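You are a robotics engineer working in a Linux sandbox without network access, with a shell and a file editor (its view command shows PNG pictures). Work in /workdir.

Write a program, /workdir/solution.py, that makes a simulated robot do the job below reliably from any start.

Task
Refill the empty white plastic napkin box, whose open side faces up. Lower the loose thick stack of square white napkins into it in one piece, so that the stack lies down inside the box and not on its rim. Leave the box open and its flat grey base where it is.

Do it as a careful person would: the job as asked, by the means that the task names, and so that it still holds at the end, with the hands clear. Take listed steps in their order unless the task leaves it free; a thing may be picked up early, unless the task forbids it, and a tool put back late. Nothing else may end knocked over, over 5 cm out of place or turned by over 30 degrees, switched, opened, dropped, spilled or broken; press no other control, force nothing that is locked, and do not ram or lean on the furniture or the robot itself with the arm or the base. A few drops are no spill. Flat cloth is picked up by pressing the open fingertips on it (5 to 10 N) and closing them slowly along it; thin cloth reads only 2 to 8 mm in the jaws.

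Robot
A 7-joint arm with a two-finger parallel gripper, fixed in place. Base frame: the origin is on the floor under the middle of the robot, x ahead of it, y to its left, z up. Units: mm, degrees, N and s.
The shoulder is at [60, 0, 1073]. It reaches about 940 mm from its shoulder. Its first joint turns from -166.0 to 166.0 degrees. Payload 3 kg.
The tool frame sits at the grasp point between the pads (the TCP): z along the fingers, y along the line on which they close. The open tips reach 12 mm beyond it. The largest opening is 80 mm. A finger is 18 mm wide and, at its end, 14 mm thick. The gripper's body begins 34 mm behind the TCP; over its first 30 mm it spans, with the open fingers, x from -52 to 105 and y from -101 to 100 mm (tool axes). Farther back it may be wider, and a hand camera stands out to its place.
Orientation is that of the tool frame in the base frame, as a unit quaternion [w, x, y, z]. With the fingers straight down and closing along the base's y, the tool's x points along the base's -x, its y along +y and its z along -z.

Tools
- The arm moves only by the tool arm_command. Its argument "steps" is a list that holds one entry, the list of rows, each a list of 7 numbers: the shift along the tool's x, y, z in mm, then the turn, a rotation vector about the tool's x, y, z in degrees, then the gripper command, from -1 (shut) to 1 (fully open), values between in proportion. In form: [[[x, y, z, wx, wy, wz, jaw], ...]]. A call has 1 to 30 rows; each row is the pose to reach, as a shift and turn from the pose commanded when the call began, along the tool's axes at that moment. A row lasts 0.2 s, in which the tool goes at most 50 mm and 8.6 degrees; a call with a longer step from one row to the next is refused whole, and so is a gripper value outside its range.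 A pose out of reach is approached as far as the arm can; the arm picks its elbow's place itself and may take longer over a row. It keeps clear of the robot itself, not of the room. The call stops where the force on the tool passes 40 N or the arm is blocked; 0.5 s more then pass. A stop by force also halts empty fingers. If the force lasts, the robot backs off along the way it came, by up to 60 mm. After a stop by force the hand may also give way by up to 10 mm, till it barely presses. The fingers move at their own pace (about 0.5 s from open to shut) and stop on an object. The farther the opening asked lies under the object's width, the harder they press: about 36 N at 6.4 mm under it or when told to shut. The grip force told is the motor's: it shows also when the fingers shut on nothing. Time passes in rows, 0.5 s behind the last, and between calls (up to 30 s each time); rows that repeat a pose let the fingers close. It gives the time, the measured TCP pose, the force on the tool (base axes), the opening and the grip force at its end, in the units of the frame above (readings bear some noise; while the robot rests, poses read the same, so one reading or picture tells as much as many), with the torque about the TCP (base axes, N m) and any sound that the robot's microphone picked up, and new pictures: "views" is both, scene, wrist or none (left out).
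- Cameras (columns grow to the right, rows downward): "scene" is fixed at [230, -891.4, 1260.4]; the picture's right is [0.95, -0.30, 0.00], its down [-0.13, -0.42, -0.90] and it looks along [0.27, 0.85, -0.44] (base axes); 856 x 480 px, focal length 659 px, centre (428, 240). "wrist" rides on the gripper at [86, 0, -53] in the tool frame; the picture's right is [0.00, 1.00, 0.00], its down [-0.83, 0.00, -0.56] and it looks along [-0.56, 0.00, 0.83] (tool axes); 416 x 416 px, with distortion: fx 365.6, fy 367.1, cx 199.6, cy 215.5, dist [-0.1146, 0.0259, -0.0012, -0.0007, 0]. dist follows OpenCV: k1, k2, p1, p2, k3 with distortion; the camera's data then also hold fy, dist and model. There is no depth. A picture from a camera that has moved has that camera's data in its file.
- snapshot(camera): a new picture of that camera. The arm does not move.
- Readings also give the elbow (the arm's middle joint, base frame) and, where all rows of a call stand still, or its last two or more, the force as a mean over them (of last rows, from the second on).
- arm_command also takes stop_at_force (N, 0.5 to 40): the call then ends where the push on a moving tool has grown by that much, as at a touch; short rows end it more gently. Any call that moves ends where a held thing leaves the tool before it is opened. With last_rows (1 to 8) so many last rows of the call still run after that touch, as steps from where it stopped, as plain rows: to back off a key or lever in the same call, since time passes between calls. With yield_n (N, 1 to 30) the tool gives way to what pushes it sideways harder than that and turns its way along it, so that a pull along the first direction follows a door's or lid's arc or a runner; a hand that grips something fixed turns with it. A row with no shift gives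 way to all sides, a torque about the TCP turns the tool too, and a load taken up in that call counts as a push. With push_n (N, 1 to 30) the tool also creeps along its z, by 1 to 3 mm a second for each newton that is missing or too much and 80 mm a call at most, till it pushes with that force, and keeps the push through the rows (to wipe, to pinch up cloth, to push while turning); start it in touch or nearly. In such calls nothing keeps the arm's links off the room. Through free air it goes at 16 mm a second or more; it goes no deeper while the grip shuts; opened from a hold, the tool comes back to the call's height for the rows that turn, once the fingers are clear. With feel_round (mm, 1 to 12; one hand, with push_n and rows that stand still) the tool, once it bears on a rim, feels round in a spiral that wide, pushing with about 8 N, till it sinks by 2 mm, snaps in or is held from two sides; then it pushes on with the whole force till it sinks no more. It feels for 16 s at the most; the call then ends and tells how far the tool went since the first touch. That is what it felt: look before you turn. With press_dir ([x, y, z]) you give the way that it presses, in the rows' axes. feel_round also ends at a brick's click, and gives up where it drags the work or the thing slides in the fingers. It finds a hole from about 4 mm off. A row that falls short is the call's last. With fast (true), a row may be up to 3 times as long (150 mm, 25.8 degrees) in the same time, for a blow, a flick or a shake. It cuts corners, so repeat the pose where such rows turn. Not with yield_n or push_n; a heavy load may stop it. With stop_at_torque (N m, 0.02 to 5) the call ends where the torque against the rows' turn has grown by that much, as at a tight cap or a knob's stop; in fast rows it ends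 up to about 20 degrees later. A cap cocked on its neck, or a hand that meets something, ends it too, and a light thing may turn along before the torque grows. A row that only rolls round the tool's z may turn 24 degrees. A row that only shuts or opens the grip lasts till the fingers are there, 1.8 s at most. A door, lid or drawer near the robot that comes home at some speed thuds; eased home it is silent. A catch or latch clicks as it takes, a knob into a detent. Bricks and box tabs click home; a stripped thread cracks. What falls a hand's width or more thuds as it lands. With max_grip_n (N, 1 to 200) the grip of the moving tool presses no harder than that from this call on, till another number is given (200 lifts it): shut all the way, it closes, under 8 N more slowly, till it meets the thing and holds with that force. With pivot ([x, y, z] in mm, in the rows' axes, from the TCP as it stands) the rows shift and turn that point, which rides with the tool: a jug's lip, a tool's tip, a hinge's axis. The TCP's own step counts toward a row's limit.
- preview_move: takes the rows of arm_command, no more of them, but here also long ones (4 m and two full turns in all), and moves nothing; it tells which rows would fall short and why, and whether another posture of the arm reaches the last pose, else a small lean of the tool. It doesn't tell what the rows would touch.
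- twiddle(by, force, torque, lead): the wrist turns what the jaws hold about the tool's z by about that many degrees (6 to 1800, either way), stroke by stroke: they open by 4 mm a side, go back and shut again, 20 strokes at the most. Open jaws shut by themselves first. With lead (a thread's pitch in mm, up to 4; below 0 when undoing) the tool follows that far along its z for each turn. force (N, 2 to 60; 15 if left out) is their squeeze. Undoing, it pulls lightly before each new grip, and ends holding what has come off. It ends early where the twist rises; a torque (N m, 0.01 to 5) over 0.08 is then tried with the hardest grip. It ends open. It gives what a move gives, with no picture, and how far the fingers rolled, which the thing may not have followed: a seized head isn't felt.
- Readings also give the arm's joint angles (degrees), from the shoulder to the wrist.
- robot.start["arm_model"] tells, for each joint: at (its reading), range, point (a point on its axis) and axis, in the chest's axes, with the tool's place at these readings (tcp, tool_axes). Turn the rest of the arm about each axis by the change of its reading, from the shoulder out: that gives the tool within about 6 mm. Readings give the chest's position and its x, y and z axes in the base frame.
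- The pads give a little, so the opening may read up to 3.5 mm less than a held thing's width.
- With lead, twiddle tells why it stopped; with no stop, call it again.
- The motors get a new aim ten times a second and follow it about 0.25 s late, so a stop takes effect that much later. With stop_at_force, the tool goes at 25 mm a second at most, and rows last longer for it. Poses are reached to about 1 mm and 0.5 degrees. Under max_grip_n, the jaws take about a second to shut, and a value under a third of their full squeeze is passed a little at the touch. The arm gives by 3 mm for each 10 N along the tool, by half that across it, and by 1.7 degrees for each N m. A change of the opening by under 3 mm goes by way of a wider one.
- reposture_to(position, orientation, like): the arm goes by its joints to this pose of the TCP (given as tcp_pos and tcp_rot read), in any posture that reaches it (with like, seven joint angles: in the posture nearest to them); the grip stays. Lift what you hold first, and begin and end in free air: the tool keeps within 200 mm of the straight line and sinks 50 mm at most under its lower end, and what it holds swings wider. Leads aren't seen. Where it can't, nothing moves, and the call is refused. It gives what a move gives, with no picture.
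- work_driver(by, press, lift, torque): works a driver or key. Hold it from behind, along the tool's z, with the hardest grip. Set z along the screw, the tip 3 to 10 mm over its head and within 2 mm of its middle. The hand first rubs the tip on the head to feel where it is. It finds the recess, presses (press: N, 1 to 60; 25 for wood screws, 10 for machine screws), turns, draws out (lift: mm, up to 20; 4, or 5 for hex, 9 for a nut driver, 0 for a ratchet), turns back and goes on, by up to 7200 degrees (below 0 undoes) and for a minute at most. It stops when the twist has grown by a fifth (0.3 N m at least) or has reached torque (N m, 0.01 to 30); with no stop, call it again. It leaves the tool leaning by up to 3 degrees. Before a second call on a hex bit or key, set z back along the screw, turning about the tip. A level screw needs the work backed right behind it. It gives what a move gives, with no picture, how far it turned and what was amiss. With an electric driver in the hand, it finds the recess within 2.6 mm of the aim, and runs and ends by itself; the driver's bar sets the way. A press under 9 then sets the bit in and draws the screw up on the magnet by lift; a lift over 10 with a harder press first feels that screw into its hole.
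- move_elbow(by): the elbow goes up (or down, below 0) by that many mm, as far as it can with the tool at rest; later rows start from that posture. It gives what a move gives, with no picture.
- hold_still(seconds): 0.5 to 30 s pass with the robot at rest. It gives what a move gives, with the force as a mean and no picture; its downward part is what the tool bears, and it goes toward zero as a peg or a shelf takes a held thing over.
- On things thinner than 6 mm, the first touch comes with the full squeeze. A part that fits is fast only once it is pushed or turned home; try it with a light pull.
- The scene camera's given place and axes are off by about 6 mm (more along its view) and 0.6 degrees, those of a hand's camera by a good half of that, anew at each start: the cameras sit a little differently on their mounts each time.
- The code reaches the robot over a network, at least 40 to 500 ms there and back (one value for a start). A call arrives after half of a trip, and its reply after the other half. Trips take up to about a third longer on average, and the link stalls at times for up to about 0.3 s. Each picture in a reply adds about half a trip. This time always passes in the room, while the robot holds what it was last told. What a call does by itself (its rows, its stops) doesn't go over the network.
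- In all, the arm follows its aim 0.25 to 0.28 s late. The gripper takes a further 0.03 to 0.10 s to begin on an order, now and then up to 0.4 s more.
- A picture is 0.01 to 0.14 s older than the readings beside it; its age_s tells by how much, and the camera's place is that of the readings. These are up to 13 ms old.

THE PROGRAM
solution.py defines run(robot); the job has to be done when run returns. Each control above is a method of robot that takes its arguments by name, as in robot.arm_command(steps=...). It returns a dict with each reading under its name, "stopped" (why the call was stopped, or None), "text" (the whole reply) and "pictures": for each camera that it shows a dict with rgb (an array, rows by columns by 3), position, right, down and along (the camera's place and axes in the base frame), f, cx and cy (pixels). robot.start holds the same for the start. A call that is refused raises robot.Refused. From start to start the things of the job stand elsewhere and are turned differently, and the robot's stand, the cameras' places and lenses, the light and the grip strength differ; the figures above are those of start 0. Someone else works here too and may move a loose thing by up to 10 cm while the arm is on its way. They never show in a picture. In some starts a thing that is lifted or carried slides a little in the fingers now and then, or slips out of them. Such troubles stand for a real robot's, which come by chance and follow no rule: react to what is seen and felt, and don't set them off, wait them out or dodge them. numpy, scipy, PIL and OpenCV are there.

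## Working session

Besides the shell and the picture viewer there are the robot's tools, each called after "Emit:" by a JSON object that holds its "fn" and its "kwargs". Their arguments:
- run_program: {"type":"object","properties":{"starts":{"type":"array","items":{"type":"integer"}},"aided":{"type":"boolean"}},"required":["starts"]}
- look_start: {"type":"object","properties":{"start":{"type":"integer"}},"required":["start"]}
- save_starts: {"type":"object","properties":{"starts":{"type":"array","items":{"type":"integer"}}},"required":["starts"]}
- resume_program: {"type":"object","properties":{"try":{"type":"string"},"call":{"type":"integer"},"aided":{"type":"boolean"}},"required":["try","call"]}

Start 0 reads:
t: 0.0
tcp_pos: [211.8, -340.7, 1027.1]
tcp_rot: [0.0, 0.0, 1.0, 0.0]
wrist_force: [0.5, 0.1, 0.6]
wrist_torque: [0.03, -0.02, -0.02]
finger_gap: 80.0
finger_force: 0.0
joint angles: [-65.2, -27.9, -0.7, 153.6, -0.4, 54.3, -65.6]
elbow: [28.3, 69.8, 1394.2]
chest position: [-0.2, 0.1, 1073.0]
chest axes: [[1.0, -0.0002, 0.0], [0.0002, 1.0, 0.0], [0.0, 0.0, 1.0]]
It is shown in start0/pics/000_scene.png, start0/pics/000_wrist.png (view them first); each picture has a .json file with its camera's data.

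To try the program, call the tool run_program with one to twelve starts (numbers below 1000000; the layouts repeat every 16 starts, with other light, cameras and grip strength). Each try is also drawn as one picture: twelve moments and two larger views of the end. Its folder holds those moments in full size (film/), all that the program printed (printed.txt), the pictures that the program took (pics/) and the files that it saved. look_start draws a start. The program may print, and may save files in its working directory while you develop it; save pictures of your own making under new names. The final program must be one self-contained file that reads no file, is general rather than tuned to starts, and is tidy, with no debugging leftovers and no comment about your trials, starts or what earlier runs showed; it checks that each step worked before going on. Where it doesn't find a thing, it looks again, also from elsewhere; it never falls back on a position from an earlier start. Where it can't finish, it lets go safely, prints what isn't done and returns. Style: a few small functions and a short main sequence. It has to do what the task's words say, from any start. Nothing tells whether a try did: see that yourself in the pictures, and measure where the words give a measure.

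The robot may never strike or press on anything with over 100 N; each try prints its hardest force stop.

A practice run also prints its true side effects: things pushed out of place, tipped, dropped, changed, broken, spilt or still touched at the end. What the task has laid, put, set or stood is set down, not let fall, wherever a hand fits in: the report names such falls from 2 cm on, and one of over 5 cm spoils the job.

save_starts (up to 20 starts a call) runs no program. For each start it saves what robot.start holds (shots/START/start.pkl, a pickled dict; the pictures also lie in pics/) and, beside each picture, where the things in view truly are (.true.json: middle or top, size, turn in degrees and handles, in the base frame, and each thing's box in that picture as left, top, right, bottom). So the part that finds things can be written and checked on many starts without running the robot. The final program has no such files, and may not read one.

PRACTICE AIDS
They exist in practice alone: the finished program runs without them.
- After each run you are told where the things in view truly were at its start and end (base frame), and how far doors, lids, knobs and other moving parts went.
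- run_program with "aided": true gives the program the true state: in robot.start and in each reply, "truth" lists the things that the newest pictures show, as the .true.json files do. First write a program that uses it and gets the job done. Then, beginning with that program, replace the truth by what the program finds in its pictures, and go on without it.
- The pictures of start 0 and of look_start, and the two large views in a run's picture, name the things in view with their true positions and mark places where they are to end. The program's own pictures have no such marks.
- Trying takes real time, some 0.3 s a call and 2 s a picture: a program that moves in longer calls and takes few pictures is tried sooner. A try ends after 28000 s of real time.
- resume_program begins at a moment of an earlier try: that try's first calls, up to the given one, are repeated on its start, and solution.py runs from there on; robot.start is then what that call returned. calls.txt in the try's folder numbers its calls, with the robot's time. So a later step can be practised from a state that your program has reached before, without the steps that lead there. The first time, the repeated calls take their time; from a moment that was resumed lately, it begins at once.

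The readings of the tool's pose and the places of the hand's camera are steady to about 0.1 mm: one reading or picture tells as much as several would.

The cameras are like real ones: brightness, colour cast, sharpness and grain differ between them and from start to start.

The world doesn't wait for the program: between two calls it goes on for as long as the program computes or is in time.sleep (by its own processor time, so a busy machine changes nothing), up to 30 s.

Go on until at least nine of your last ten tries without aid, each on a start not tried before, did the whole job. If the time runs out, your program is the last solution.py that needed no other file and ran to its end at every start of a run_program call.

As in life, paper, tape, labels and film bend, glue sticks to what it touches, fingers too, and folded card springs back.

```bash
cd /workdir; ls -laR . | head -50; cat start0/pics/*.json
```

```text
.:
total 16
drwxr-xr-x  4 agent agent 4096 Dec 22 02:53 .
drwxr-xr-x 22 root  root  4096 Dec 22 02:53 ..
drwxr-xr-x  2 agent agent 4096 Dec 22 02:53 pics
drwxr-xr-x  3 agent agent 4096 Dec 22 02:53 start0

./pics:
total 8
drwxr-xr-x 2 agent agent 4096 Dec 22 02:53 .
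drwxr-xr-x 4 agent agent 4096 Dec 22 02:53 ..

./start0:
total 12
drwxr-xr-x 3 agent agent 4096 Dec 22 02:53 .
drwxr-xr-x 4 agent agent 4096 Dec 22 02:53 ..
drwxr-xr-x 2 agent agent 4096 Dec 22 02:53 pics

./start0/pics:
total 660
drwxr-xr-x 2 agent agent   4096 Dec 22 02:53 .
drwxr-xr-x 3 agent agent   4096 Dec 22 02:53 ..
-rw-r--r-- 1 agent agent    195 Jan  1  1970 000_scene.json
-rw-r--r-- 1 agent agent 458392 Jan  1  1970 000_scene.png
-rw-r--r-- 1 agent agent    275 Jan  1  1970 000_wrist.json
-rw-r--r-- 1 agent agent 197870 Jan  1  1970 000_wrist.png
{"position": [230.0, -891.4, 1260.4], "right": [0.9537, -0.3007, 0.0], "down": [-0.1332, -0.4226, -0.8965], "along": [0.2696, 0.855, -0.4431], "f": 659.4, "cx": 428.0, "cy": 240.0, "age_s": 0.08}{"position": [125.2, -340.7, 1079.9], "right": [-0.0004, 1.0, 0.0015], "down": [0.8267, -0.0004, 0.5626], "along": [0.5626, 0.0015, -0.8267], "f": 365.6, "cx": 199.6, "cy": 215.5, "fy": 367.1, "dist": [-0.1146, 0.0259, -0.0012, -0.0007, 0], "model": "radial", "age_s": 0.079}
```

View /workdir/start0/pics/000_scene.png

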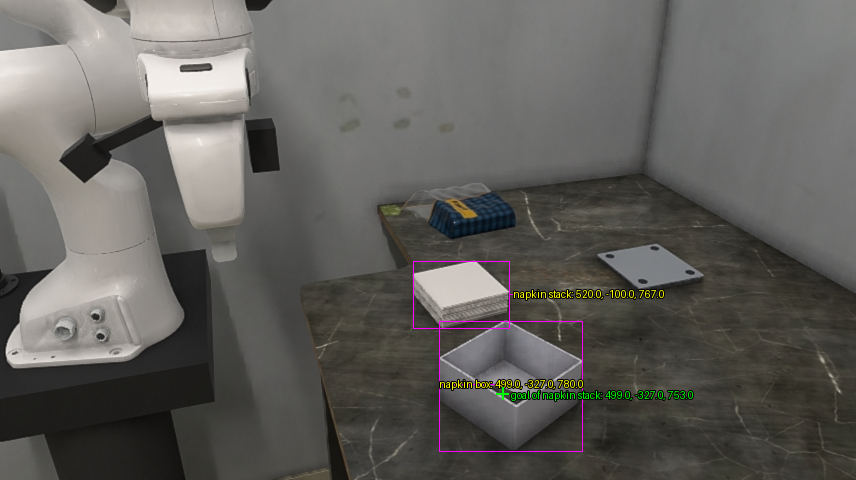

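View /workdir/start0/pics/000_wrist.png

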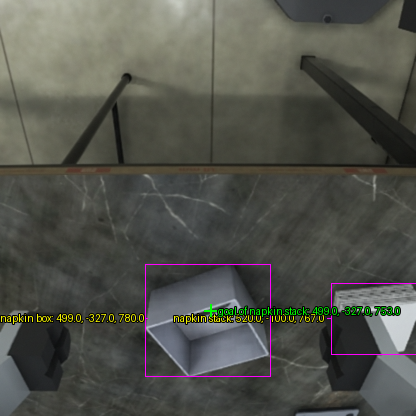

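Emit:
{"fn": "save_starts", "kwargs": {"starts": [0,1,2,3,4,5,6,7,8,9,10,11,12,13,14,15]}}

```text
shots/0: start.pkl, pics/000_scene.true.json, pics/000_wrist.true.json
shots/1: start.pkl, pics/000_scene.true.json, pics/000_wrist.true.json
shots/2: start.pkl, pics/000_scene.true.json, pics/000_wrist.true.json
shots/3: start.pkl, pics/000_scene.true.json, pics/000_wrist.true.json
shots/4: start.pkl, pics/000_scene.true.json, pics/000_wrist.true.json
shots/5: start.pkl, pics/000_scene.true.json, pics/000_wrist.true.json
shots/6: start.pkl, pics/000_scene.true.json, pics/000_wrist.true.json
shots/7: start.pkl, pics/000_scene.true.json, pics/000_wrist.true.json
shots/8: start.pkl, pics/000_scene.true.json, pics/000_wrist.true.json
shots/9: start.pkl, pics/000_scene.true.json, pics/000_wrist.true.json
shots/10: start.pkl, pics/000_scene.true.json, pics/000_wrist.true.json
shots/11: start.pkl, pics/000_scene.true.json, pics/000_wrist.true.json
shots/12: start.pkl, pics/000_scene.true.json, pics/000_wrist.true.json
shots/13: start.pkl, pics/000_scene.true.json, pics/000_wrist.true.json
shots/14: start.pkl, pics/000_scene.true.json, pics/000_wrist.true.json
shots/15: start.pkl, pics/000_scene.true.json, pics/000_wrist.true.json
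```

```bash
cd /workdir; ls -R shots | head -30; nproc; python3 -V; pip list 2>/dev/null
```

```text
shots:
0
1
10
11
12
13
14
15
2
3
4
5
6
7
8
9

shots/0:
pics
start.pkl

shots/0/pics:
000_scene.json
000_scene.png
000_scene.true.json
000_wrist.json
000_wrist.png
000_wrist.true.json

2
Python 3.13.15
```

```bash
cd /workdir; cat shots/0/pics/000_scene.true.json; echo; cat shots/0/pics/000_wrist.true.json; echo; python3 -c "
import pickle,cv2,numpy,scipy
print(cv2.__version__,numpy.__version__,scipy.__version__)
s=pickle.load(open('shots/0/start.pkl','rb'))
for k,v in s.items():
    if k=='pictures':
        for c,p in v.items(): print(c,{a:(b.shape if hasattr(b,'shape') else b) for a,b in p.items()})
    else: print(k,v)
"
python3 -c "
import matplotlib; print(matplotlib.__version__)"
```

```text
{"time_s": 0.0, "things": [{"name": "napkin stack", "centre": [520.0, -100.0, 767.0], "corners": [[577.0, -146.0, 783.0], [565.0, -43.0, 772.0], [463.0, -55.0, 763.0], [474.0, -158.0, 784.0]], "top_z": 784.0, "box": [413, 261, 509, 328]}, {"name": "napkin box", "top": [499.0, -327.0, 753.0], "size": [111.0, 111.0], "yaw": -65.0}, {"name": "napkin box", "centre": [499.0, -327.0, 780.0], "size": [116.0, 116.0, 60.0], "yaw": -65.0, "tilt": 0, "foot_top_z": [750.0, 810.0], "box": [439, 321, 582, 451]}]}
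{"time_s": 0.0, "things": [{"name": "napkin stack", "centre": [520.0, -100.0, 767.0], "corners": [[577.0, -146.0, 783.0], [565.0, -43.0, 772.0], [463.0, -55.0, 763.0], [474.0, -158.0, 784.0]], "top_z": 784.0, "box": [331, 283, 423, 354]}, {"name": "napkin box", "top": [499.0, -327.0, 753.0], "size": [111.0, 111.0], "yaw": -65.0}, {"name": "napkin box", "centre": [499.0, -327.0, 780.0], "size": [116.0, 116.0, 60.0], "yaw": -65.0, "tilt": 0, "foot_top_z": [750.0, 810.0], "box": [145, 264, 270, 376]}]}
4.12.0 2.3.5 1.16.1
stopped None
text t: 0.0
tcp_pos: [211.8, -340.7, 1027.1]
tcp_rot: [0.0, 0.0, 1.0, 0.0]
wrist_force: [0.5, 0.1, 0.6]
wrist_torque: [0.03, -0.02, -0.02]
finger_gap: 80.0
finger_force: 0.0
joint angles: [-65.2, -27.9, -0.7, 153.6, -0.4, 54.3, -65.6]
elbow: [28.3, 69.8, 1394.2]
chest position: [-0.2, 0.1, 1073.0]
chest axes: [[1.0, -0.0002, 0.0], [0.0002, 1.0, 0.0], [0.0, 0.0, 1.0]]
t 0.0
tcp_pos [211.8, -340.7, 1027.1]
tcp_rot [0.0, 0.0, 1.0, 0.0]
wrist_force [0.5, 0.1, 0.6]
wrist_torque [0.03, -0.02, -0.02]
finger_gap 80.0
finger_force 0.0
joint angles [-65.2, -27.9, -0.7, 153.6, -0.4, 54.3, -65.6]
elbow [28.3, 69.8, 1394.2]
chest position [-0.2, 0.1, 1073.0]
chest axes [[1.0, -0.0002, 0.0], [0.0002, 1.0, 0.0], [0.0, 0.0, 1.0]]
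scene {'position': (3,), 'right': (3,), 'down': (3,), 'along': (3,), 'f': 659.4, 'cx': 428.0, 'cy': 240.0, 'age_s': 0.08, 'rgb': (480, 856, 3)}
wrist {'position': (3,), 'right': (3,), 'down': (3,), 'along': (3,), 'f': 365.6, 'cx': 199.6, 'cy': 215.5, 'fy': 367.1, 'dist': (5,), 'model': 'radial', 'age_s': 0.079, 'rgb': (416, 416, 3)}
arm_model {'at': [-65.24, -27.93, -0.72, 153.58, -0.42, 54.34, -65.62], 'range': [[-164.0, 164.0], [-99.0, 99.0], [-164.0, 164.0], [6.0, 174.0], [-164.0, 164.0], [-33.0, 179.0], [-209.0, 119.0]], 'point': [[60.0, 0.0, 0.0], [60.0, 0.0, 0.0], [-2.0, 134.4, 279.2], [27.6, 67.8, 317.8], [175.6, -260.5, 161.0], [175.6, -260.5, 161.0], [212.0, -340.7, 54.1]], 'axis': [[0.0, 0.0, 1.0], [0.908, 0.4189, 0.0], [-0.1962, 0.4253, 0.8835], [0.9126, 0.4088, 0.0059], [0.3353, -0.7402, -0.5829], [0.9109, 0.4126, 0.0], [0.0, -0.0001, -1.0]], 'slides': [False, False, False, False, False, False, False], 'tcp': [212.0, -340.7, -45.9], 'tool_axes': [[-1.0, 0.0002, 0.0], [0.0002, 1.0, -0.0001], [0.0, -0.0001, -1.0]]}Traceback (most recent call last):
  File "<string>", line 2, in <module>
    import matplotlib; print(matplotlib.__version__)
    ^^^^^^^^^^^^^^^^^
ModuleNotFoundError: No module named 'matplotlib'
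```

```bash
cd /workdir; python3 -c "
import cv2,numpy as np
for k in range(2):
    ims=[cv2.imread(f'shots/{i}/pics/000_scene.png') for i in range(8*k,8*k+8)]
    for i,im in enumerate(ims): cv2.putText(im,str(8*k+i),(10,30),0,1,(0,255,255),2)
    cv2.imwrite(f'/tmp/m{k}.png',np.vstack([np.hstack(ims[j:j+2]) for j in range(0,8,2)]))
ims=[cv2.imread(f'shots/{i}/pics/000_wrist.png') for i in range(16)]
cv2.imwrite(f'/tmp/mw.png',np.vstack([np.hstack(ims[j:j+4]) for j in range(0,16,4)]))
"
```

```text
(no output)
```

View /tmp/m0.png

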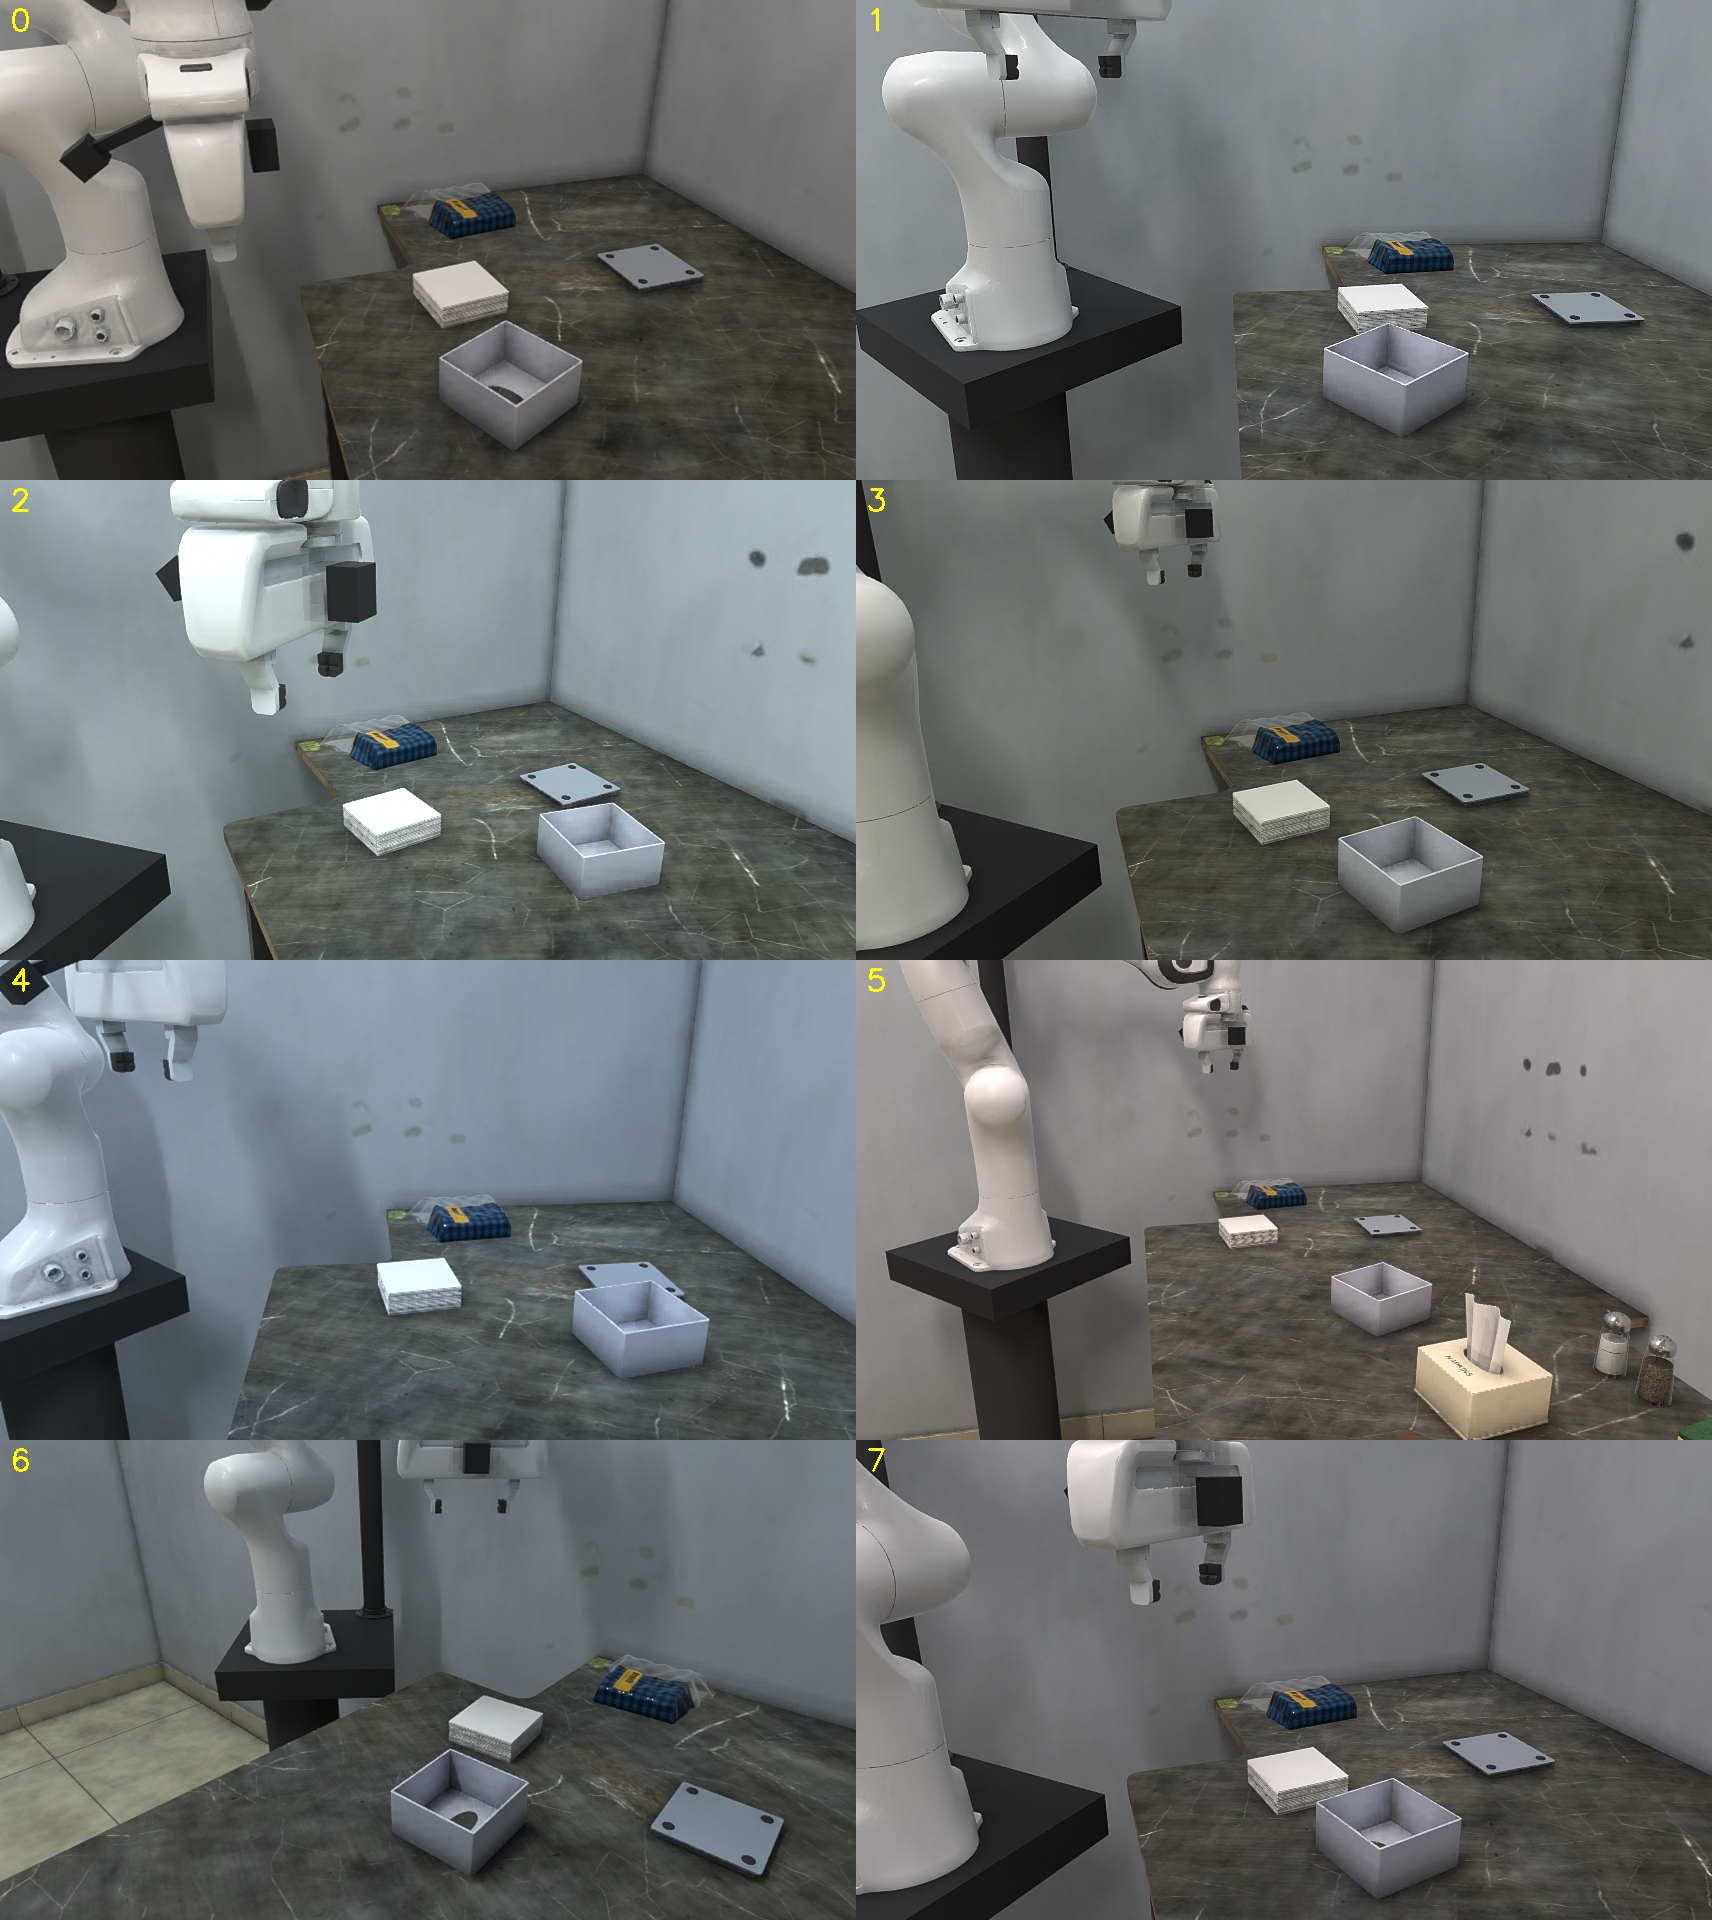

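View /tmp/m1.png

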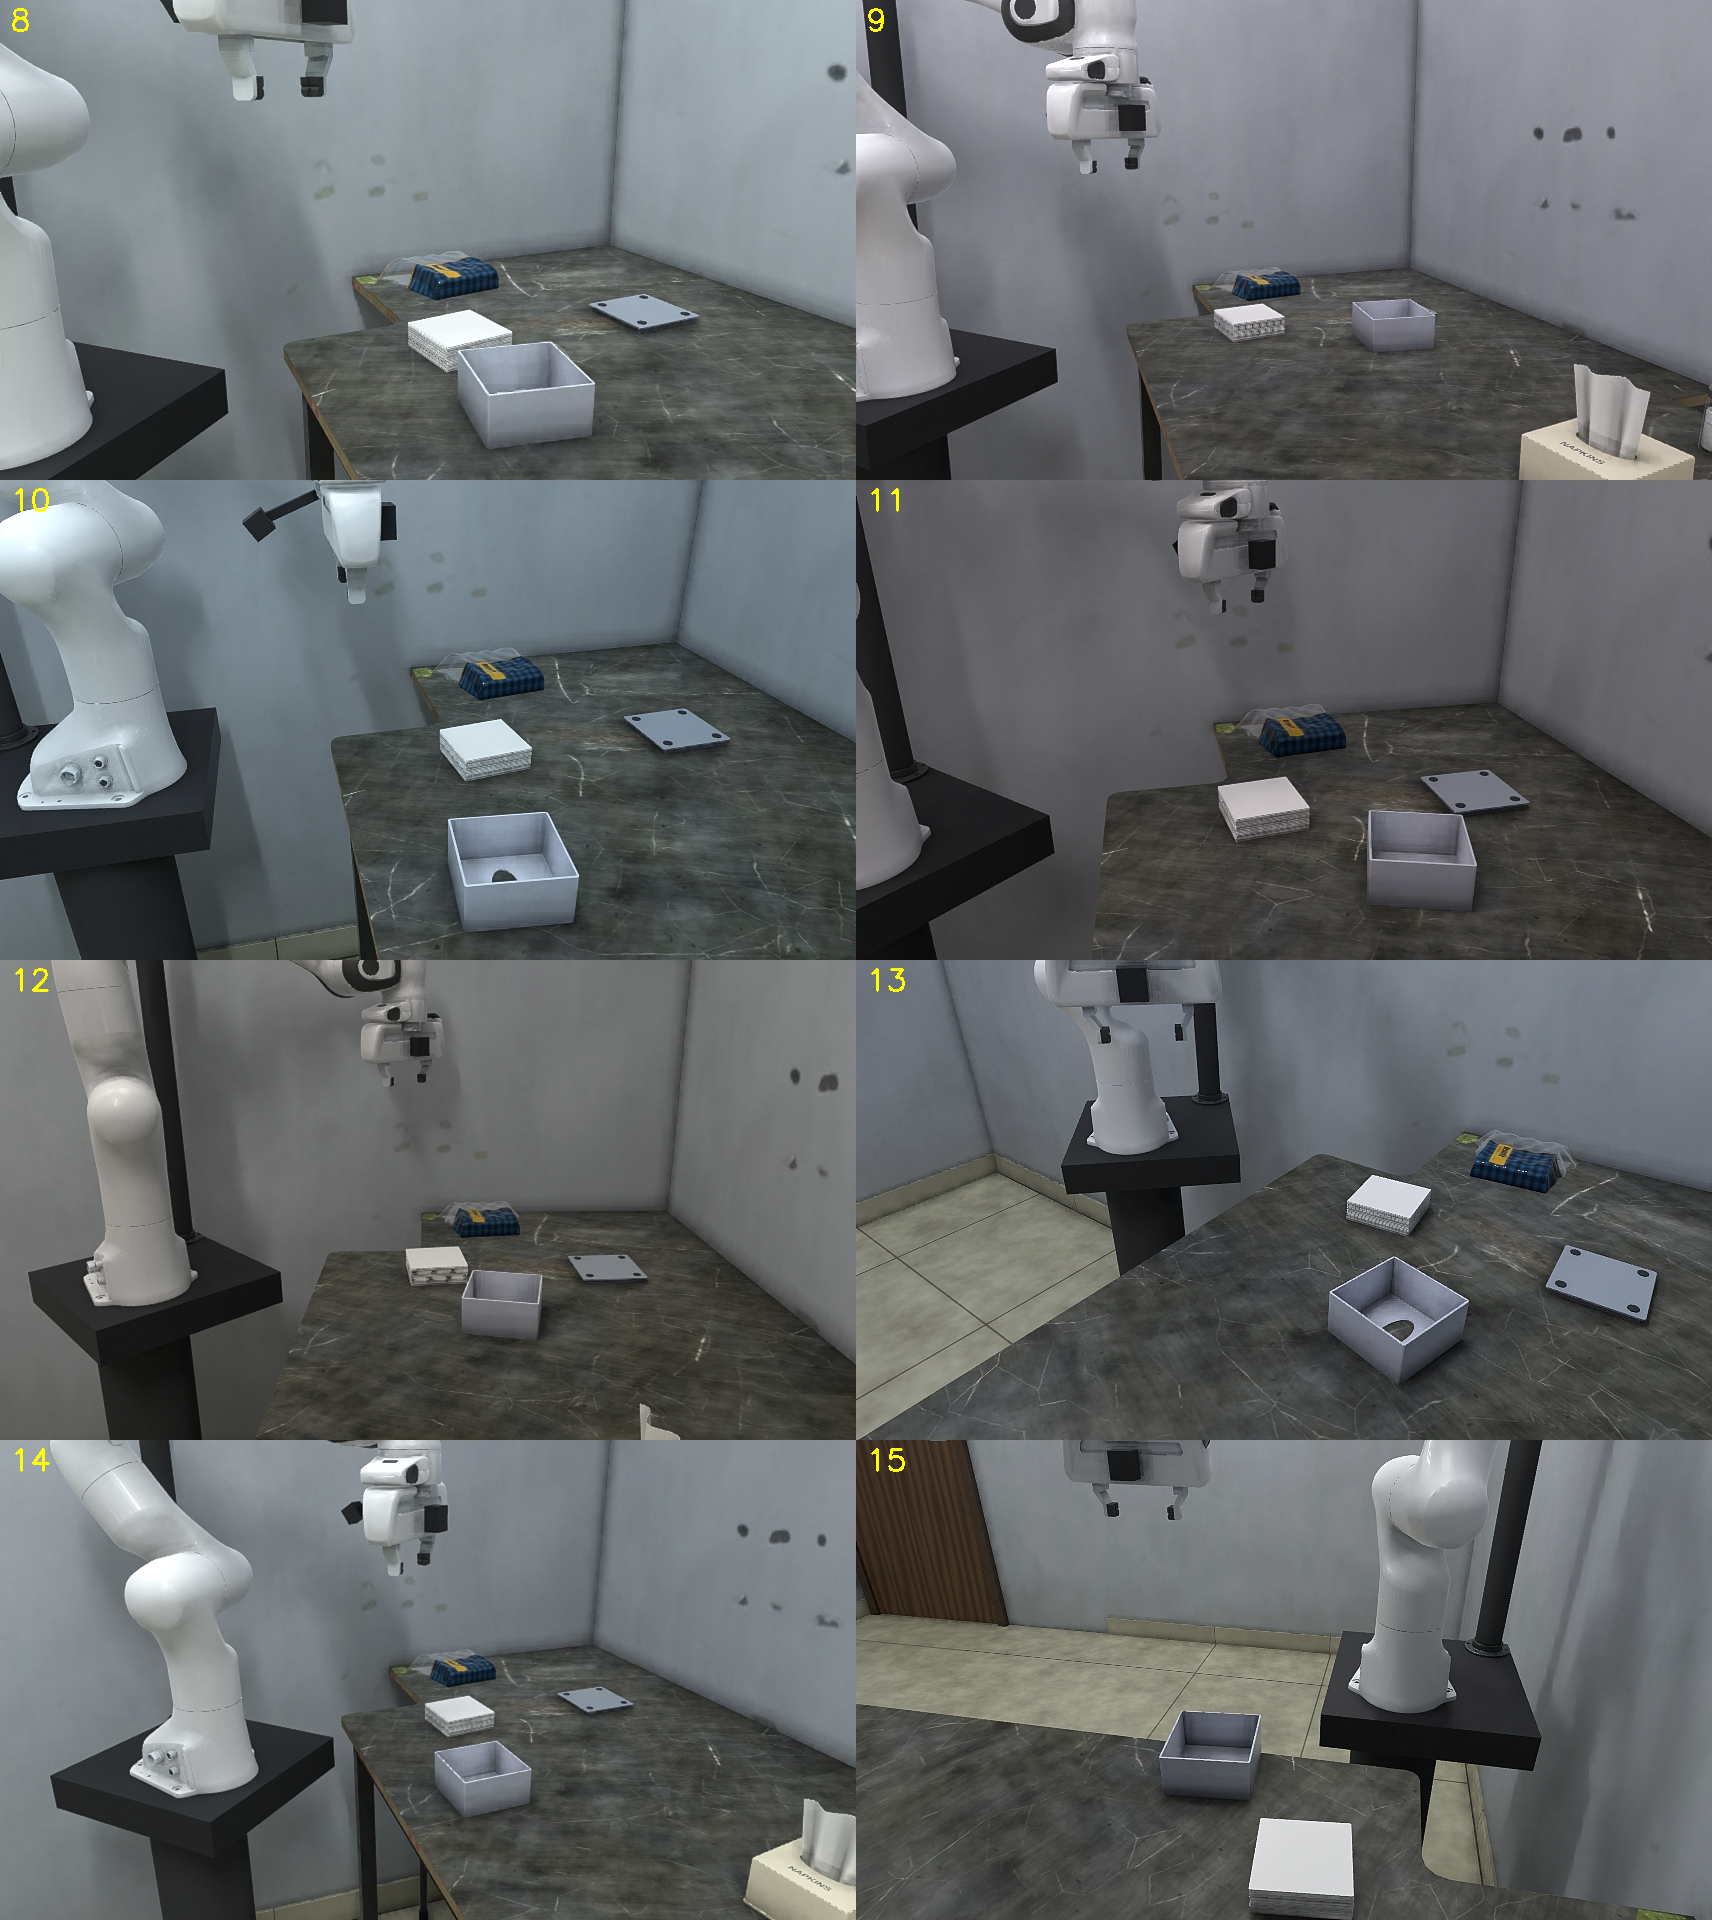

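```bash
cd /workdir; python3 -c "
import json,pickle,numpy as np
for i in range(16):
    t=json.load(open(f'shots/{i}/pics/000_scene.true.json'))
    s=pickle.load(open(f'shots/{i}/start.pkl','rb'))
    print(i,s['tcp_pos'],s['tcp_rot'],s['chest position'],s['scene']['position'],s['scene']['f'])
    for th in t['things']:
        th.pop('box',None); print('    ',th)
        if 'corners' in th:
            c=np.array(th['corners'])[:,:2]; print('      sides',np.round(np.linalg.norm(c-np.roll(c,1,0),axis=1)))
"
```

```text
Traceback (most recent call last):
  File "<string>", line 6, in <module>
    print(i,s['tcp_pos'],s['tcp_rot'],s['chest position'],s['scene']['position'],s['scene']['f'])
                                                          ~^^^^^^^^^
KeyError: 'scene'
```

```bash
cd /workdir; python3 -c "
import json,pickle,numpy as np
for i in range(16):
    t=json.load(open(f'shots/{i}/pics/000_scene.true.json'))
    s=pickle.load(open(f'shots/{i}/start.pkl','rb'))
    p=s['pictures']['scene']
    print(i,s['tcp_pos'],s['tcp_rot'],s['chest position'],p['position'],p['f'])
    for th in t['things']:
        th.pop('box',None)
        if 'top' in th: continue
        print('    ',*th.values())
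        if 'corners' in th:
            c=np.array(th['corners'])[:,:2]; print('      sides',np.round(np.linalg.norm(c-np.roll(c,1,0),axis=1)))
print(s.keys(), s['pictures'].keys())
"
python3 -c "
import cv2
a=cv2.imread('/workdir/shots/15/pics/000_scene.png')[360:480,370:520]
b=cv2.imread('/workdir/shots/0/pics/000_scene.png')[235:355,390:540]
import numpy as np
cv2.imwrite('/tmp/z.png',cv2.resize(np.hstack([a,b]),None,fx=4,fy=4,interpolation=cv2.INTER_CUBIC))"
```

```text
0 [211.8, -340.7, 1027.1] [0.0, 0.0, 1.0, 0.0] [-0.2, 0.1, 1073.0] [ 230.  -891.4 1260.4] 659.4
     napkin stack [520.0, -100.0, 767.0] [[577.0, -146.0, 783.0], [565.0, -43.0, 772.0], [463.0, -55.0, 763.0], [474.0, -158.0, 784.0]] 784.0
      sides [104. 104. 103. 104.]
     napkin box [499.0, -327.0, 780.0] [116.0, 116.0, 60.0] -65.0 0 [750.0, 810.0]
1 [448.5, -146.1, 1119.9] [0.0, 0.0, 1.0, 0.0] [0.0, 0.0, 1073.0] [ 914.7 -440.9 1129.9] 659.4
     napkin stack [438.0, 368.0, 767.0] [[511.0, 376.0, 783.0], [430.0, 439.0, 772.0], [366.0, 360.0, 763.0], [447.0, 294.0, 784.0]] 784.0
      sides [104. 103. 102. 104.]
2 [521.4, -15.1, 1095.8] [0.0, 0.0, 1.0, 0.0] [-0.0, 0.0, 1072.9] [ 755.9 -425.8 1233.4] 659.4
     napkin stack [438.0, 368.0, 767.0] [[511.0, 376.0, 783.0], [430.0, 440.0, 772.0], [366.0, 360.0, 763.0], [447.0, 294.0, 784.0]] 784.0
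      sides [104. 103. 102. 104.]
3 [214.1, 369.6, 1095.4] [0.0, 0.0, 1.0, 0.0] [0.1, -0.0, 1073.0] [ 748.1 -392.9 1172.9] 659.4
     napkin stack [368.0, 368.0, 767.0] [[440.0, 376.0, 783.0], [359.0, 440.0, 772.0], [296.0, 360.0, 763.0], [376.0, 294.0, 784.0]] 784.0
      sides [104. 103. 102. 104.]
     napkin wrapper [247.0, 655.0, 769.0] [[346.0, 658.0, 750.0], [247.0, 782.0, 750.0], [116.0, 634.0, 750.0], [264.0, 554.0, 757.0]] 793.0
      sides [132. 159. 198. 168.]
4 [-44.2, -482.9, 1121.2] [-0.001, 0.0, 1.0, -0.001] [-0.0, 0.0, 1073.1] [ -345.8 -1047.8  1183.7] 659.4
     napkin stack [332.0, -474.0, 767.0] [[340.0, -546.0, 783.0], [404.0, -465.0, 772.0], [324.0, -402.0, 763.0], [259.0, -482.0, 784.0]] 784.0
      sides [103. 103. 102. 103.]
5 [316.1, 365.5, 1114.9] [0.0, 0.0, 1.0, 0.0] [0.0, 0.1, 1073.0] [1204.4 -774.7 1230.7] 659.4
     napkin stack [403.0, 332.0, 767.0] [[475.0, 340.0, 783.0], [395.0, 404.0, 772.0], [331.0, 324.0, 763.0], [412.0, 259.0, 784.0]] 784.0
      sides [103. 102. 102. 104.]
     napkin wrapper [283.0, 619.0, 769.0] [[382.0, 622.0, 750.0], [282.0, 746.0, 750.0], [151.0, 598.0, 750.0], [299.0, 519.0, 757.0]] 793.0
      sides [132. 159. 198. 168.]
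6 [366.4, 324.8, 1084.2] [0.0, 0.0, 1.0, 0.0] [-0.1, -0.2, 1073.0] [1189.7  218.9 1206.7] 573.7
     napkin stack [438.0, 368.0, 767.0] [[511.0, 376.0, 783.0], [430.0, 440.0, 772.0], [366.0, 360.0, 763.0], [447.0, 294.0, 784.0]] 784.0
      sides [104. 103. 102. 104.]
     napkin box [643.0, 289.0, 780.0] [116.0, 116.0, 60.0] 138.0 0 [750.0, 810.0]
7 [434.4, 46.3, 1088.6] [0.0, 0.0, 1.0, 0.0] [-0.1, 0.0, 1072.9] [ 760.6 -408.8 1171.9] 659.4
     napkin stack [403.0, 332.0, 767.0] [[475.0, 340.0, 783.0], [395.0, 404.0, 772.0], [331.0, 324.0, 763.0], [412.0, 259.0, 784.0]] 784.0
      sides [103. 102. 102. 104.]
     napkin box [564.0, 232.0, 780.0] [116.0, 116.0, 60.0] -32.0 0 [750.0, 810.0]
8 [397.2, 31.9, 1110.8] [0.0, 0.0, 1.0, 0.0] [0.1, -0.0, 1072.9] [ 712.4 -441.7 1112.2] 659.4
     napkin stack [438.0, 368.0, 767.0] [[511.0, 376.0, 783.0], [430.0, 440.0, 772.0], [366.0, 360.0, 763.0], [447.0, 294.0, 784.0]] 784.0
      sides [104. 103. 102. 104.]
     napkin box [561.0, 218.0, 780.0] [116.0, 116.0, 60.0] 34.0 0 [750.0, 810.0]
9 [393.3, 117.8, 1086.4] [0.0, 0.0, 1.0, 0.0] [-0.1, -0.0, 1073.0] [1028.  -625.1 1139.4] 659.4
     napkin stack [438.0, 438.0, 767.0] [[511.0, 446.0, 783.0], [430.0, 510.0, 772.0], [366.0, 430.0, 763.0], [447.0, 365.0, 784.0]] 784.0
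      sides [103. 103. 102. 104.]
10 [374.4, -187.1, 1054.7] [0.0, 0.0, 1.0, 0.0] [-0.0, -0.0, 1072.9] [ 289.5 -928.9 1232. ] 648.4
     napkin stack [570.0, -100.0, 767.0] [[627.0, -145.0, 783.0], [615.0, -43.0, 772.0], [513.0, -55.0, 763.0], [524.0, -158.0, 784.0]] 784.0
      sides [104. 103. 103. 104.]
     napkin box [503.0, -389.0, 780.0] [116.0, 116.0, 60.0] 83.0 0 [750.0, 810.0]
11 [360.9, 428.0, 1045.8] [0.0, 0.0, 1.0, 0.0] [-0.1, -0.1, 1072.9] [ 923.5 -311.7 1203.8] 659.4
     napkin stack [438.0, 368.0, 767.0] [[511.0, 376.0, 783.0], [430.0, 439.0, 772.0], [366.0, 360.0, 763.0], [447.0, 294.0, 784.0]] 784.0
      sides [104. 103. 102. 104.]
     napkin wrapper [318.0, 655.0, 769.0] [[417.0, 658.0, 750.0], [318.0, 782.0, 750.0], [187.0, 634.0, 750.0], [335.0, 554.0, 757.0]] 793.0
      sides [132. 159. 198. 168.]
     napkin box [681.0, 343.0, 780.0] [116.0, 116.0, 60.0] 27.0 0 [750.0, 810.0]
12 [236.9, 489.8, 1100.1] [0.0, -0.001, 1.0, 0.0] [-0.1, -0.0, 1073.1] [1214.7 -433.9 1220.4] 659.4
     napkin stack [403.0, 403.0, 767.0] [[475.0, 411.0, 783.0], [394.0, 475.0, 772.0], [331.0, 395.0, 763.0], [411.0, 330.0, 784.0]] 784.0
      sides [103. 103. 102. 103.]
     napkin wrapper [282.0, 690.0, 769.0] [[382.0, 693.0, 750.0], [282.0, 817.0, 750.0], [151.0, 669.0, 750.0], [299.0, 590.0, 757.0]] 793.0
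      sides [132. 159. 198. 168.]
13 [478.5, 81.4, 1068.9] [0.0, 0.0, 1.0, 0.0] [0.0, -0.1, 1073.0] [1231.7  146.9 1253.2] 587.5
     napkin stack [438.0, 438.0, 767.0] [[511.0, 446.0, 783.0], [430.0, 510.0, 772.0], [366.0, 430.0, 763.0], [447.0, 365.0, 784.0]] 784.0
      sides [103. 103. 102. 104.]
14 [401.8, 84.1, 1123.8] [0.0, 0.0, 1.0, 0.0] [-0.0, -0.1, 1073.1] [ 831.3 -776.5 1282.3] 659.4
     napkin stack [368.0, 368.0, 767.0] [[440.0, 376.0, 783.0], [359.0, 439.0, 772.0], [296.0, 360.0, 763.0], [376.0, 294.0, 784.0]] 784.0
      sides [104. 103. 101. 104.]
     napkin box [511.0, 114.0, 780.0] [116.0, 116.0, 60.0] 48.0 0 [750.0, 810.0]
15 [204.2, -387.4, 1070.0] [0.0, 0.0, 1.0, 0.0] [0.2, -0.0, 1073.1] [ 969.4  -36.2 1240.2] 571.2
     napkin stack [520.0, -100.0, 767.0] [[577.0, -145.0, 783.0], [565.0, -43.0, 772.0], [463.0, -55.0, 763.0], [474.0, -158.0, 784.0]] 784.0
      sides [104. 103. 103. 104.]
     napkin box [356.0, -251.0, 780.0] [116.0, 116.0, 60.0] -84.0 0 [750.0, 810.0]
dict_keys(['stopped', 'text', 't', 'tcp_pos', 'tcp_rot', 'wrist_force', 'wrist_torque', 'finger_gap', 'finger_force', 'joint angles', 'elbow', 'chest position', 'chest axes', 'pictures', 'arm_model']) dict_keys(['scene', 'wrist'])
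```

View /tmp/z.png

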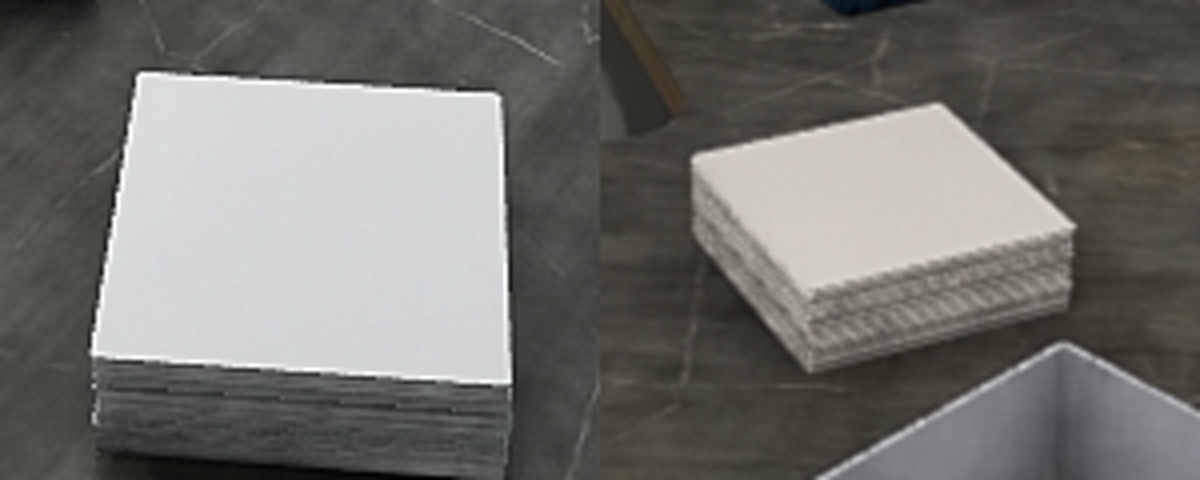

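```bash
cd /workdir; cat > lib.py <<'EOF'
import numpy as np, cv2
from scipy.spatial.transform import Rotation as Rot, Slerp
np.set_printoptions(precision=1, suppress=True, linewidth=160)

def quat_R(q): return Rot.from_quat([q[1],q[2],q[3],q[0]]).as_matrix()
def R_quat(R):
    q=Rot.from_matrix(R).as_quat(); return [q[3],q[0],q[1],q[2]]
def down(yaw):
    """tool x points along heading yaw+180 (yaw=0 -> start pose)"""
    return Rot.from_euler('z',yaw,degrees=True).as_matrix()@np.diag([-1.,1,-1])
def rot(axis,deg):
    a=np.array(axis,float); return Rot.from_rotvec(a/np.linalg.norm(a)*np.radians(deg)).as_matrix()

class Arm:
    def __init__(s,robot):
        s.r=robot; s.last=robot.start; s.jaw=1.0 if robot.start['finger_gap']>78 else -1.0
        s.truth=robot.start.get('truth')
    @property
    def p(s): return np.array(s.last['tcp_pos'],float)
    @property
    def R(s): return quat_R(s.last['tcp_rot'])
    def log(s,tag):
        l=s.last
        print(f"{tag:10s} t={l['t']:.1f} p={s.p} F={np.array(l['wrist_force'])} T={l['wrist_torque']} gap={l['finger_gap']} gf={l['finger_force']} stop={l['stopped']}")
    def cmd(s,rows,tag='',**kw):
        s.last=s.r.arm_command(steps=[[list(map(float,r)) for r in rows]],**kw)
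        s.jaw=rows[-1][6]
        if s.last.get('truth'): s.truth=s.last['truth']
        s.log(tag); return s.last
    def move(s,p=None,R=None,jaw=None,step=40,turn=8,hold=0,tag='move',**kw):
        p0,R0=s.p,s.R
        p=p0 if p is None else np.array(p,float); R=R0 if R is None else R
        j0=s.jaw; jaw=j0 if jaw is None else jaw
        while True:
            d=R0.T@(p-p0); w=Rot.from_matrix(R0.T@R).as_rotvec(degrees=True)
            n=max(1,int(np.ceil(np.linalg.norm(d)/step)),int(np.ceil(np.linalg.norm(w)/turn)))
            m=min(n,30-hold)
            rows=[[*(d*k/n),*(w*k/n),jaw] for k in range(1,m+1)]
            if m==n: rows+=[rows[-1]]*hold
            k2=dict(kw)
            if m<n: k2.pop('views',None)
            r=s.cmd(rows,tag,**k2)
            if m==n or r['stopped']: return r
            p0,R0=s.p,s.R
    def thing(s,name,key=None):
        for t in s.truth or []:
            if t['name']==name and (key is None or key in t): return t
    def look(s,cam='scene'):
        r=s.r.snapshot(camera=cam)
        if r.get('truth'): s.truth=r['truth']
        print('   stack',s.thing('napkin stack'))
        return r
EOF
cat > solution.py <<'EOF'
import sys; sys.path.insert(0,'/workdir')
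from lib import *
def run(robot):
    a=Arm(robot)
    print(robot.start['truth'])
    st=a.thing('napkin stack'); c=np.array(st['centre']); k=np.array(st['corners'])
    e=k[0]-k[3]; yaw=np.degrees(np.arctan2(e[1],e[0])); yaw=(yaw+45)%90-45
    R=down(yaw)
    a.move([c[0],c[1],900],R,views='both')
    a.move([c[0],c[1],805],R,views='both')
    a.move([c[0],c[1],770],R,stop_at_force=3,step=3)
    a.look()
    r=a.cmd([[0,0,0,0,0,0,1]]*10,'push',push_n=8,views='both')
    print(r['text'])
    r=a.cmd([[0,0,0,0,0,0,1-2*k/20] for k in range(1,21)]+[[0,0,0,0,0,0,-1]]*3,'pinch',push_n=8,views='both')
    a.look()
    a.move(a.p+[0,0,20],step=4,views='both')
    a.move(a.p+[0,0,60],step=8,views='both')
    a.look()
    a.move(a.p+[0,0,-70],step=8,views='both')
    a.move(jaw=1,hold=3)
    a.move(a.p+[0,0,100],views='both')
    a.look()
EOF
```

```text
(no output)
```

Emit:
{"fn": "run_program", "kwargs": {"starts": [0], "aided": true}}

```text
start 0: the program ran to its end; ended at 27 s after 14 calls; force stops 0; side effects: none; picture: runs/002_start0/film.png
truly, at the start (base frame, mm): napkin stack middle [520.0, -100.0, 767.0]; napkin box top [499.0, -327.0, 753.0], turned -65.0 degrees; napkin box middle [499.0, -327.0, 780.0], turned -65.0 degrees
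truly, at the end (base frame, mm): napkin stack middle [520.0, -100.0, 767.0]; napkin box top [499.0, -327.0, 753.0], turned -65.0 degrees; napkin box middle [499.0, -327.0, 780.0], turned -65.0 degrees; napkin wrapper middle [638.0, 188.0, 769.0]; napkin box base middle [842.0, -100.0, 757.0], turned -88.0 degrees
ilt': 0, 'foot_top_z': [750.0, 810.0]}]
move       t=3.6 p=[ 518.4 -101.3  899. ] F=[ 0.4  0.2 -0.3] T=[0.02, -0.02, 0.01] gap=80.0 gf=0.1 stop=None
move       t=4.9 p=[520.  -98.5 806.8] F=[ 0.7  0.4 -0.4] T=[0.0, -0.01, -0.04] gap=80.0 gf=0.1 stop=None
move       t=6.9 p=[ 521.6 -100.   795.7] F=[ 0.7 -1.2  0.6] T=[0.06, 0.01, -0.03] gap=80.0 gf=0.2 stop=stopped in row 6: the force on the tool changed by as much as was asked; the commanded pose now lies on the row's line, as far along as the tool got
   stack {'name': 'napkin stack', 'centre': [520.0, -100.0, 767.0], 'corners': [[577.0, -146.0, 783.0], [565.0, -44.0, 772.0], [464.0, -55.0, 762.0], [474.0, -158.0, 784.0]], 'top_z': 784.0}
push       t=9.8 p=[ 522.4 -100.3  794. ] F=[-1.8  0.2  7.4] T=[0.04, 0.04, -0.02] gap=80.0 gf=0.0 stop=None
t: 9.8
tcp_pos: [522.4, -100.3, 794.0]
tcp_rot: [0.002, -0.057, 0.998, -0.003]
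wrist_force: [-1.8, 0.2, 7.4]
mean force: [-0.94, -0.11, 7.16]
wrist_torque: [0.04, 0.04, -0.02]
finger_gap: 80.0
finger_force: 0.0
joint angles: [-37.4, 22.4, 21.3, 140.7, -25.1, 19.7, -0.4]
elbow: [232.1, -92.9, 1336.4]
joints allow a turn about the tool's z of: [180.0, -240.0]
chest position: [-0.4, 0.1, 1073.0]
chest axes: [[1.0, 0.0, 0.0002], [0.0, 1.0, 0.0], [-0.0002, 0.0, 1.0]]
pinch      t=15.5 p=[ 522.6 -100.6  794.2] F=[-0.4 -0.9  6.9] T=[0.01, 0.0, 0.0] gap=0.1 gf=27.9 stop=None
   stack {'name': 'napkin stack', 'centre': [521.0, -101.0, 767.0], 'corners': [[577.0, -146.0, 752.0], [565.0, -44.0, 752.0], [464.0, -55.0, 763.0], [475.0, -158.0, 784.0]], 'top_z': 784.0}
move       t=18.4 p=[521.5 -99.6 810.9] F=[-0.4 -0.2  0.8] T=[0.02, 0.0, -0.01] gap=0.1 gf=28.3 stop=None
move       t=20.8 p=[521.1 -99.9 871.1] F=[-0.4 -0.3  0.2] T=[-0.02, 0.01, -0.02] gap=0.1 gf=28.5 stop=None
   stack {'name': 'napkin stack', 'centre': [520.0, -100.0, 767.0], 'corners': [[577.0, -146.0, 783.0], [565.0, -44.0, 772.0], [464.0, -55.0, 763.0], [474.0, -159.0, 784.0]], 'top_z': 784.0}
move       t=23.5 p=[ 521.5 -100.2  801.1] F=[ 0.  -0.2  1.3] T=[0.0, -0.02, 0.0] gap=0.1 gf=27.5 stop=None
move       t=25.4 p=[ 521.5 -100.3  801.3] F=[ 0.  -0.1 -0.3] T=[-0.03, 0.04, -0.03] gap=79.6 gf=0.0 stop=None
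move       t=26.7 p=[ 523.2 -100.1  900. ] F=[ 1.1  0.6 -0.6] T=[-0.01, -0.03, -0.01] gap=79.6 gf=0.1 stop=None
   stack {'name': 'napkin stack', 'centre': [520.0, -100.0, 767.0], 'corners': [[577.0, -146.0, 783.0], [565.0, -44.0, 772.0], [464.0, -55.0, 763.0], [474.0, -159.0, 784.0]], 'top_z': 784.0}
```

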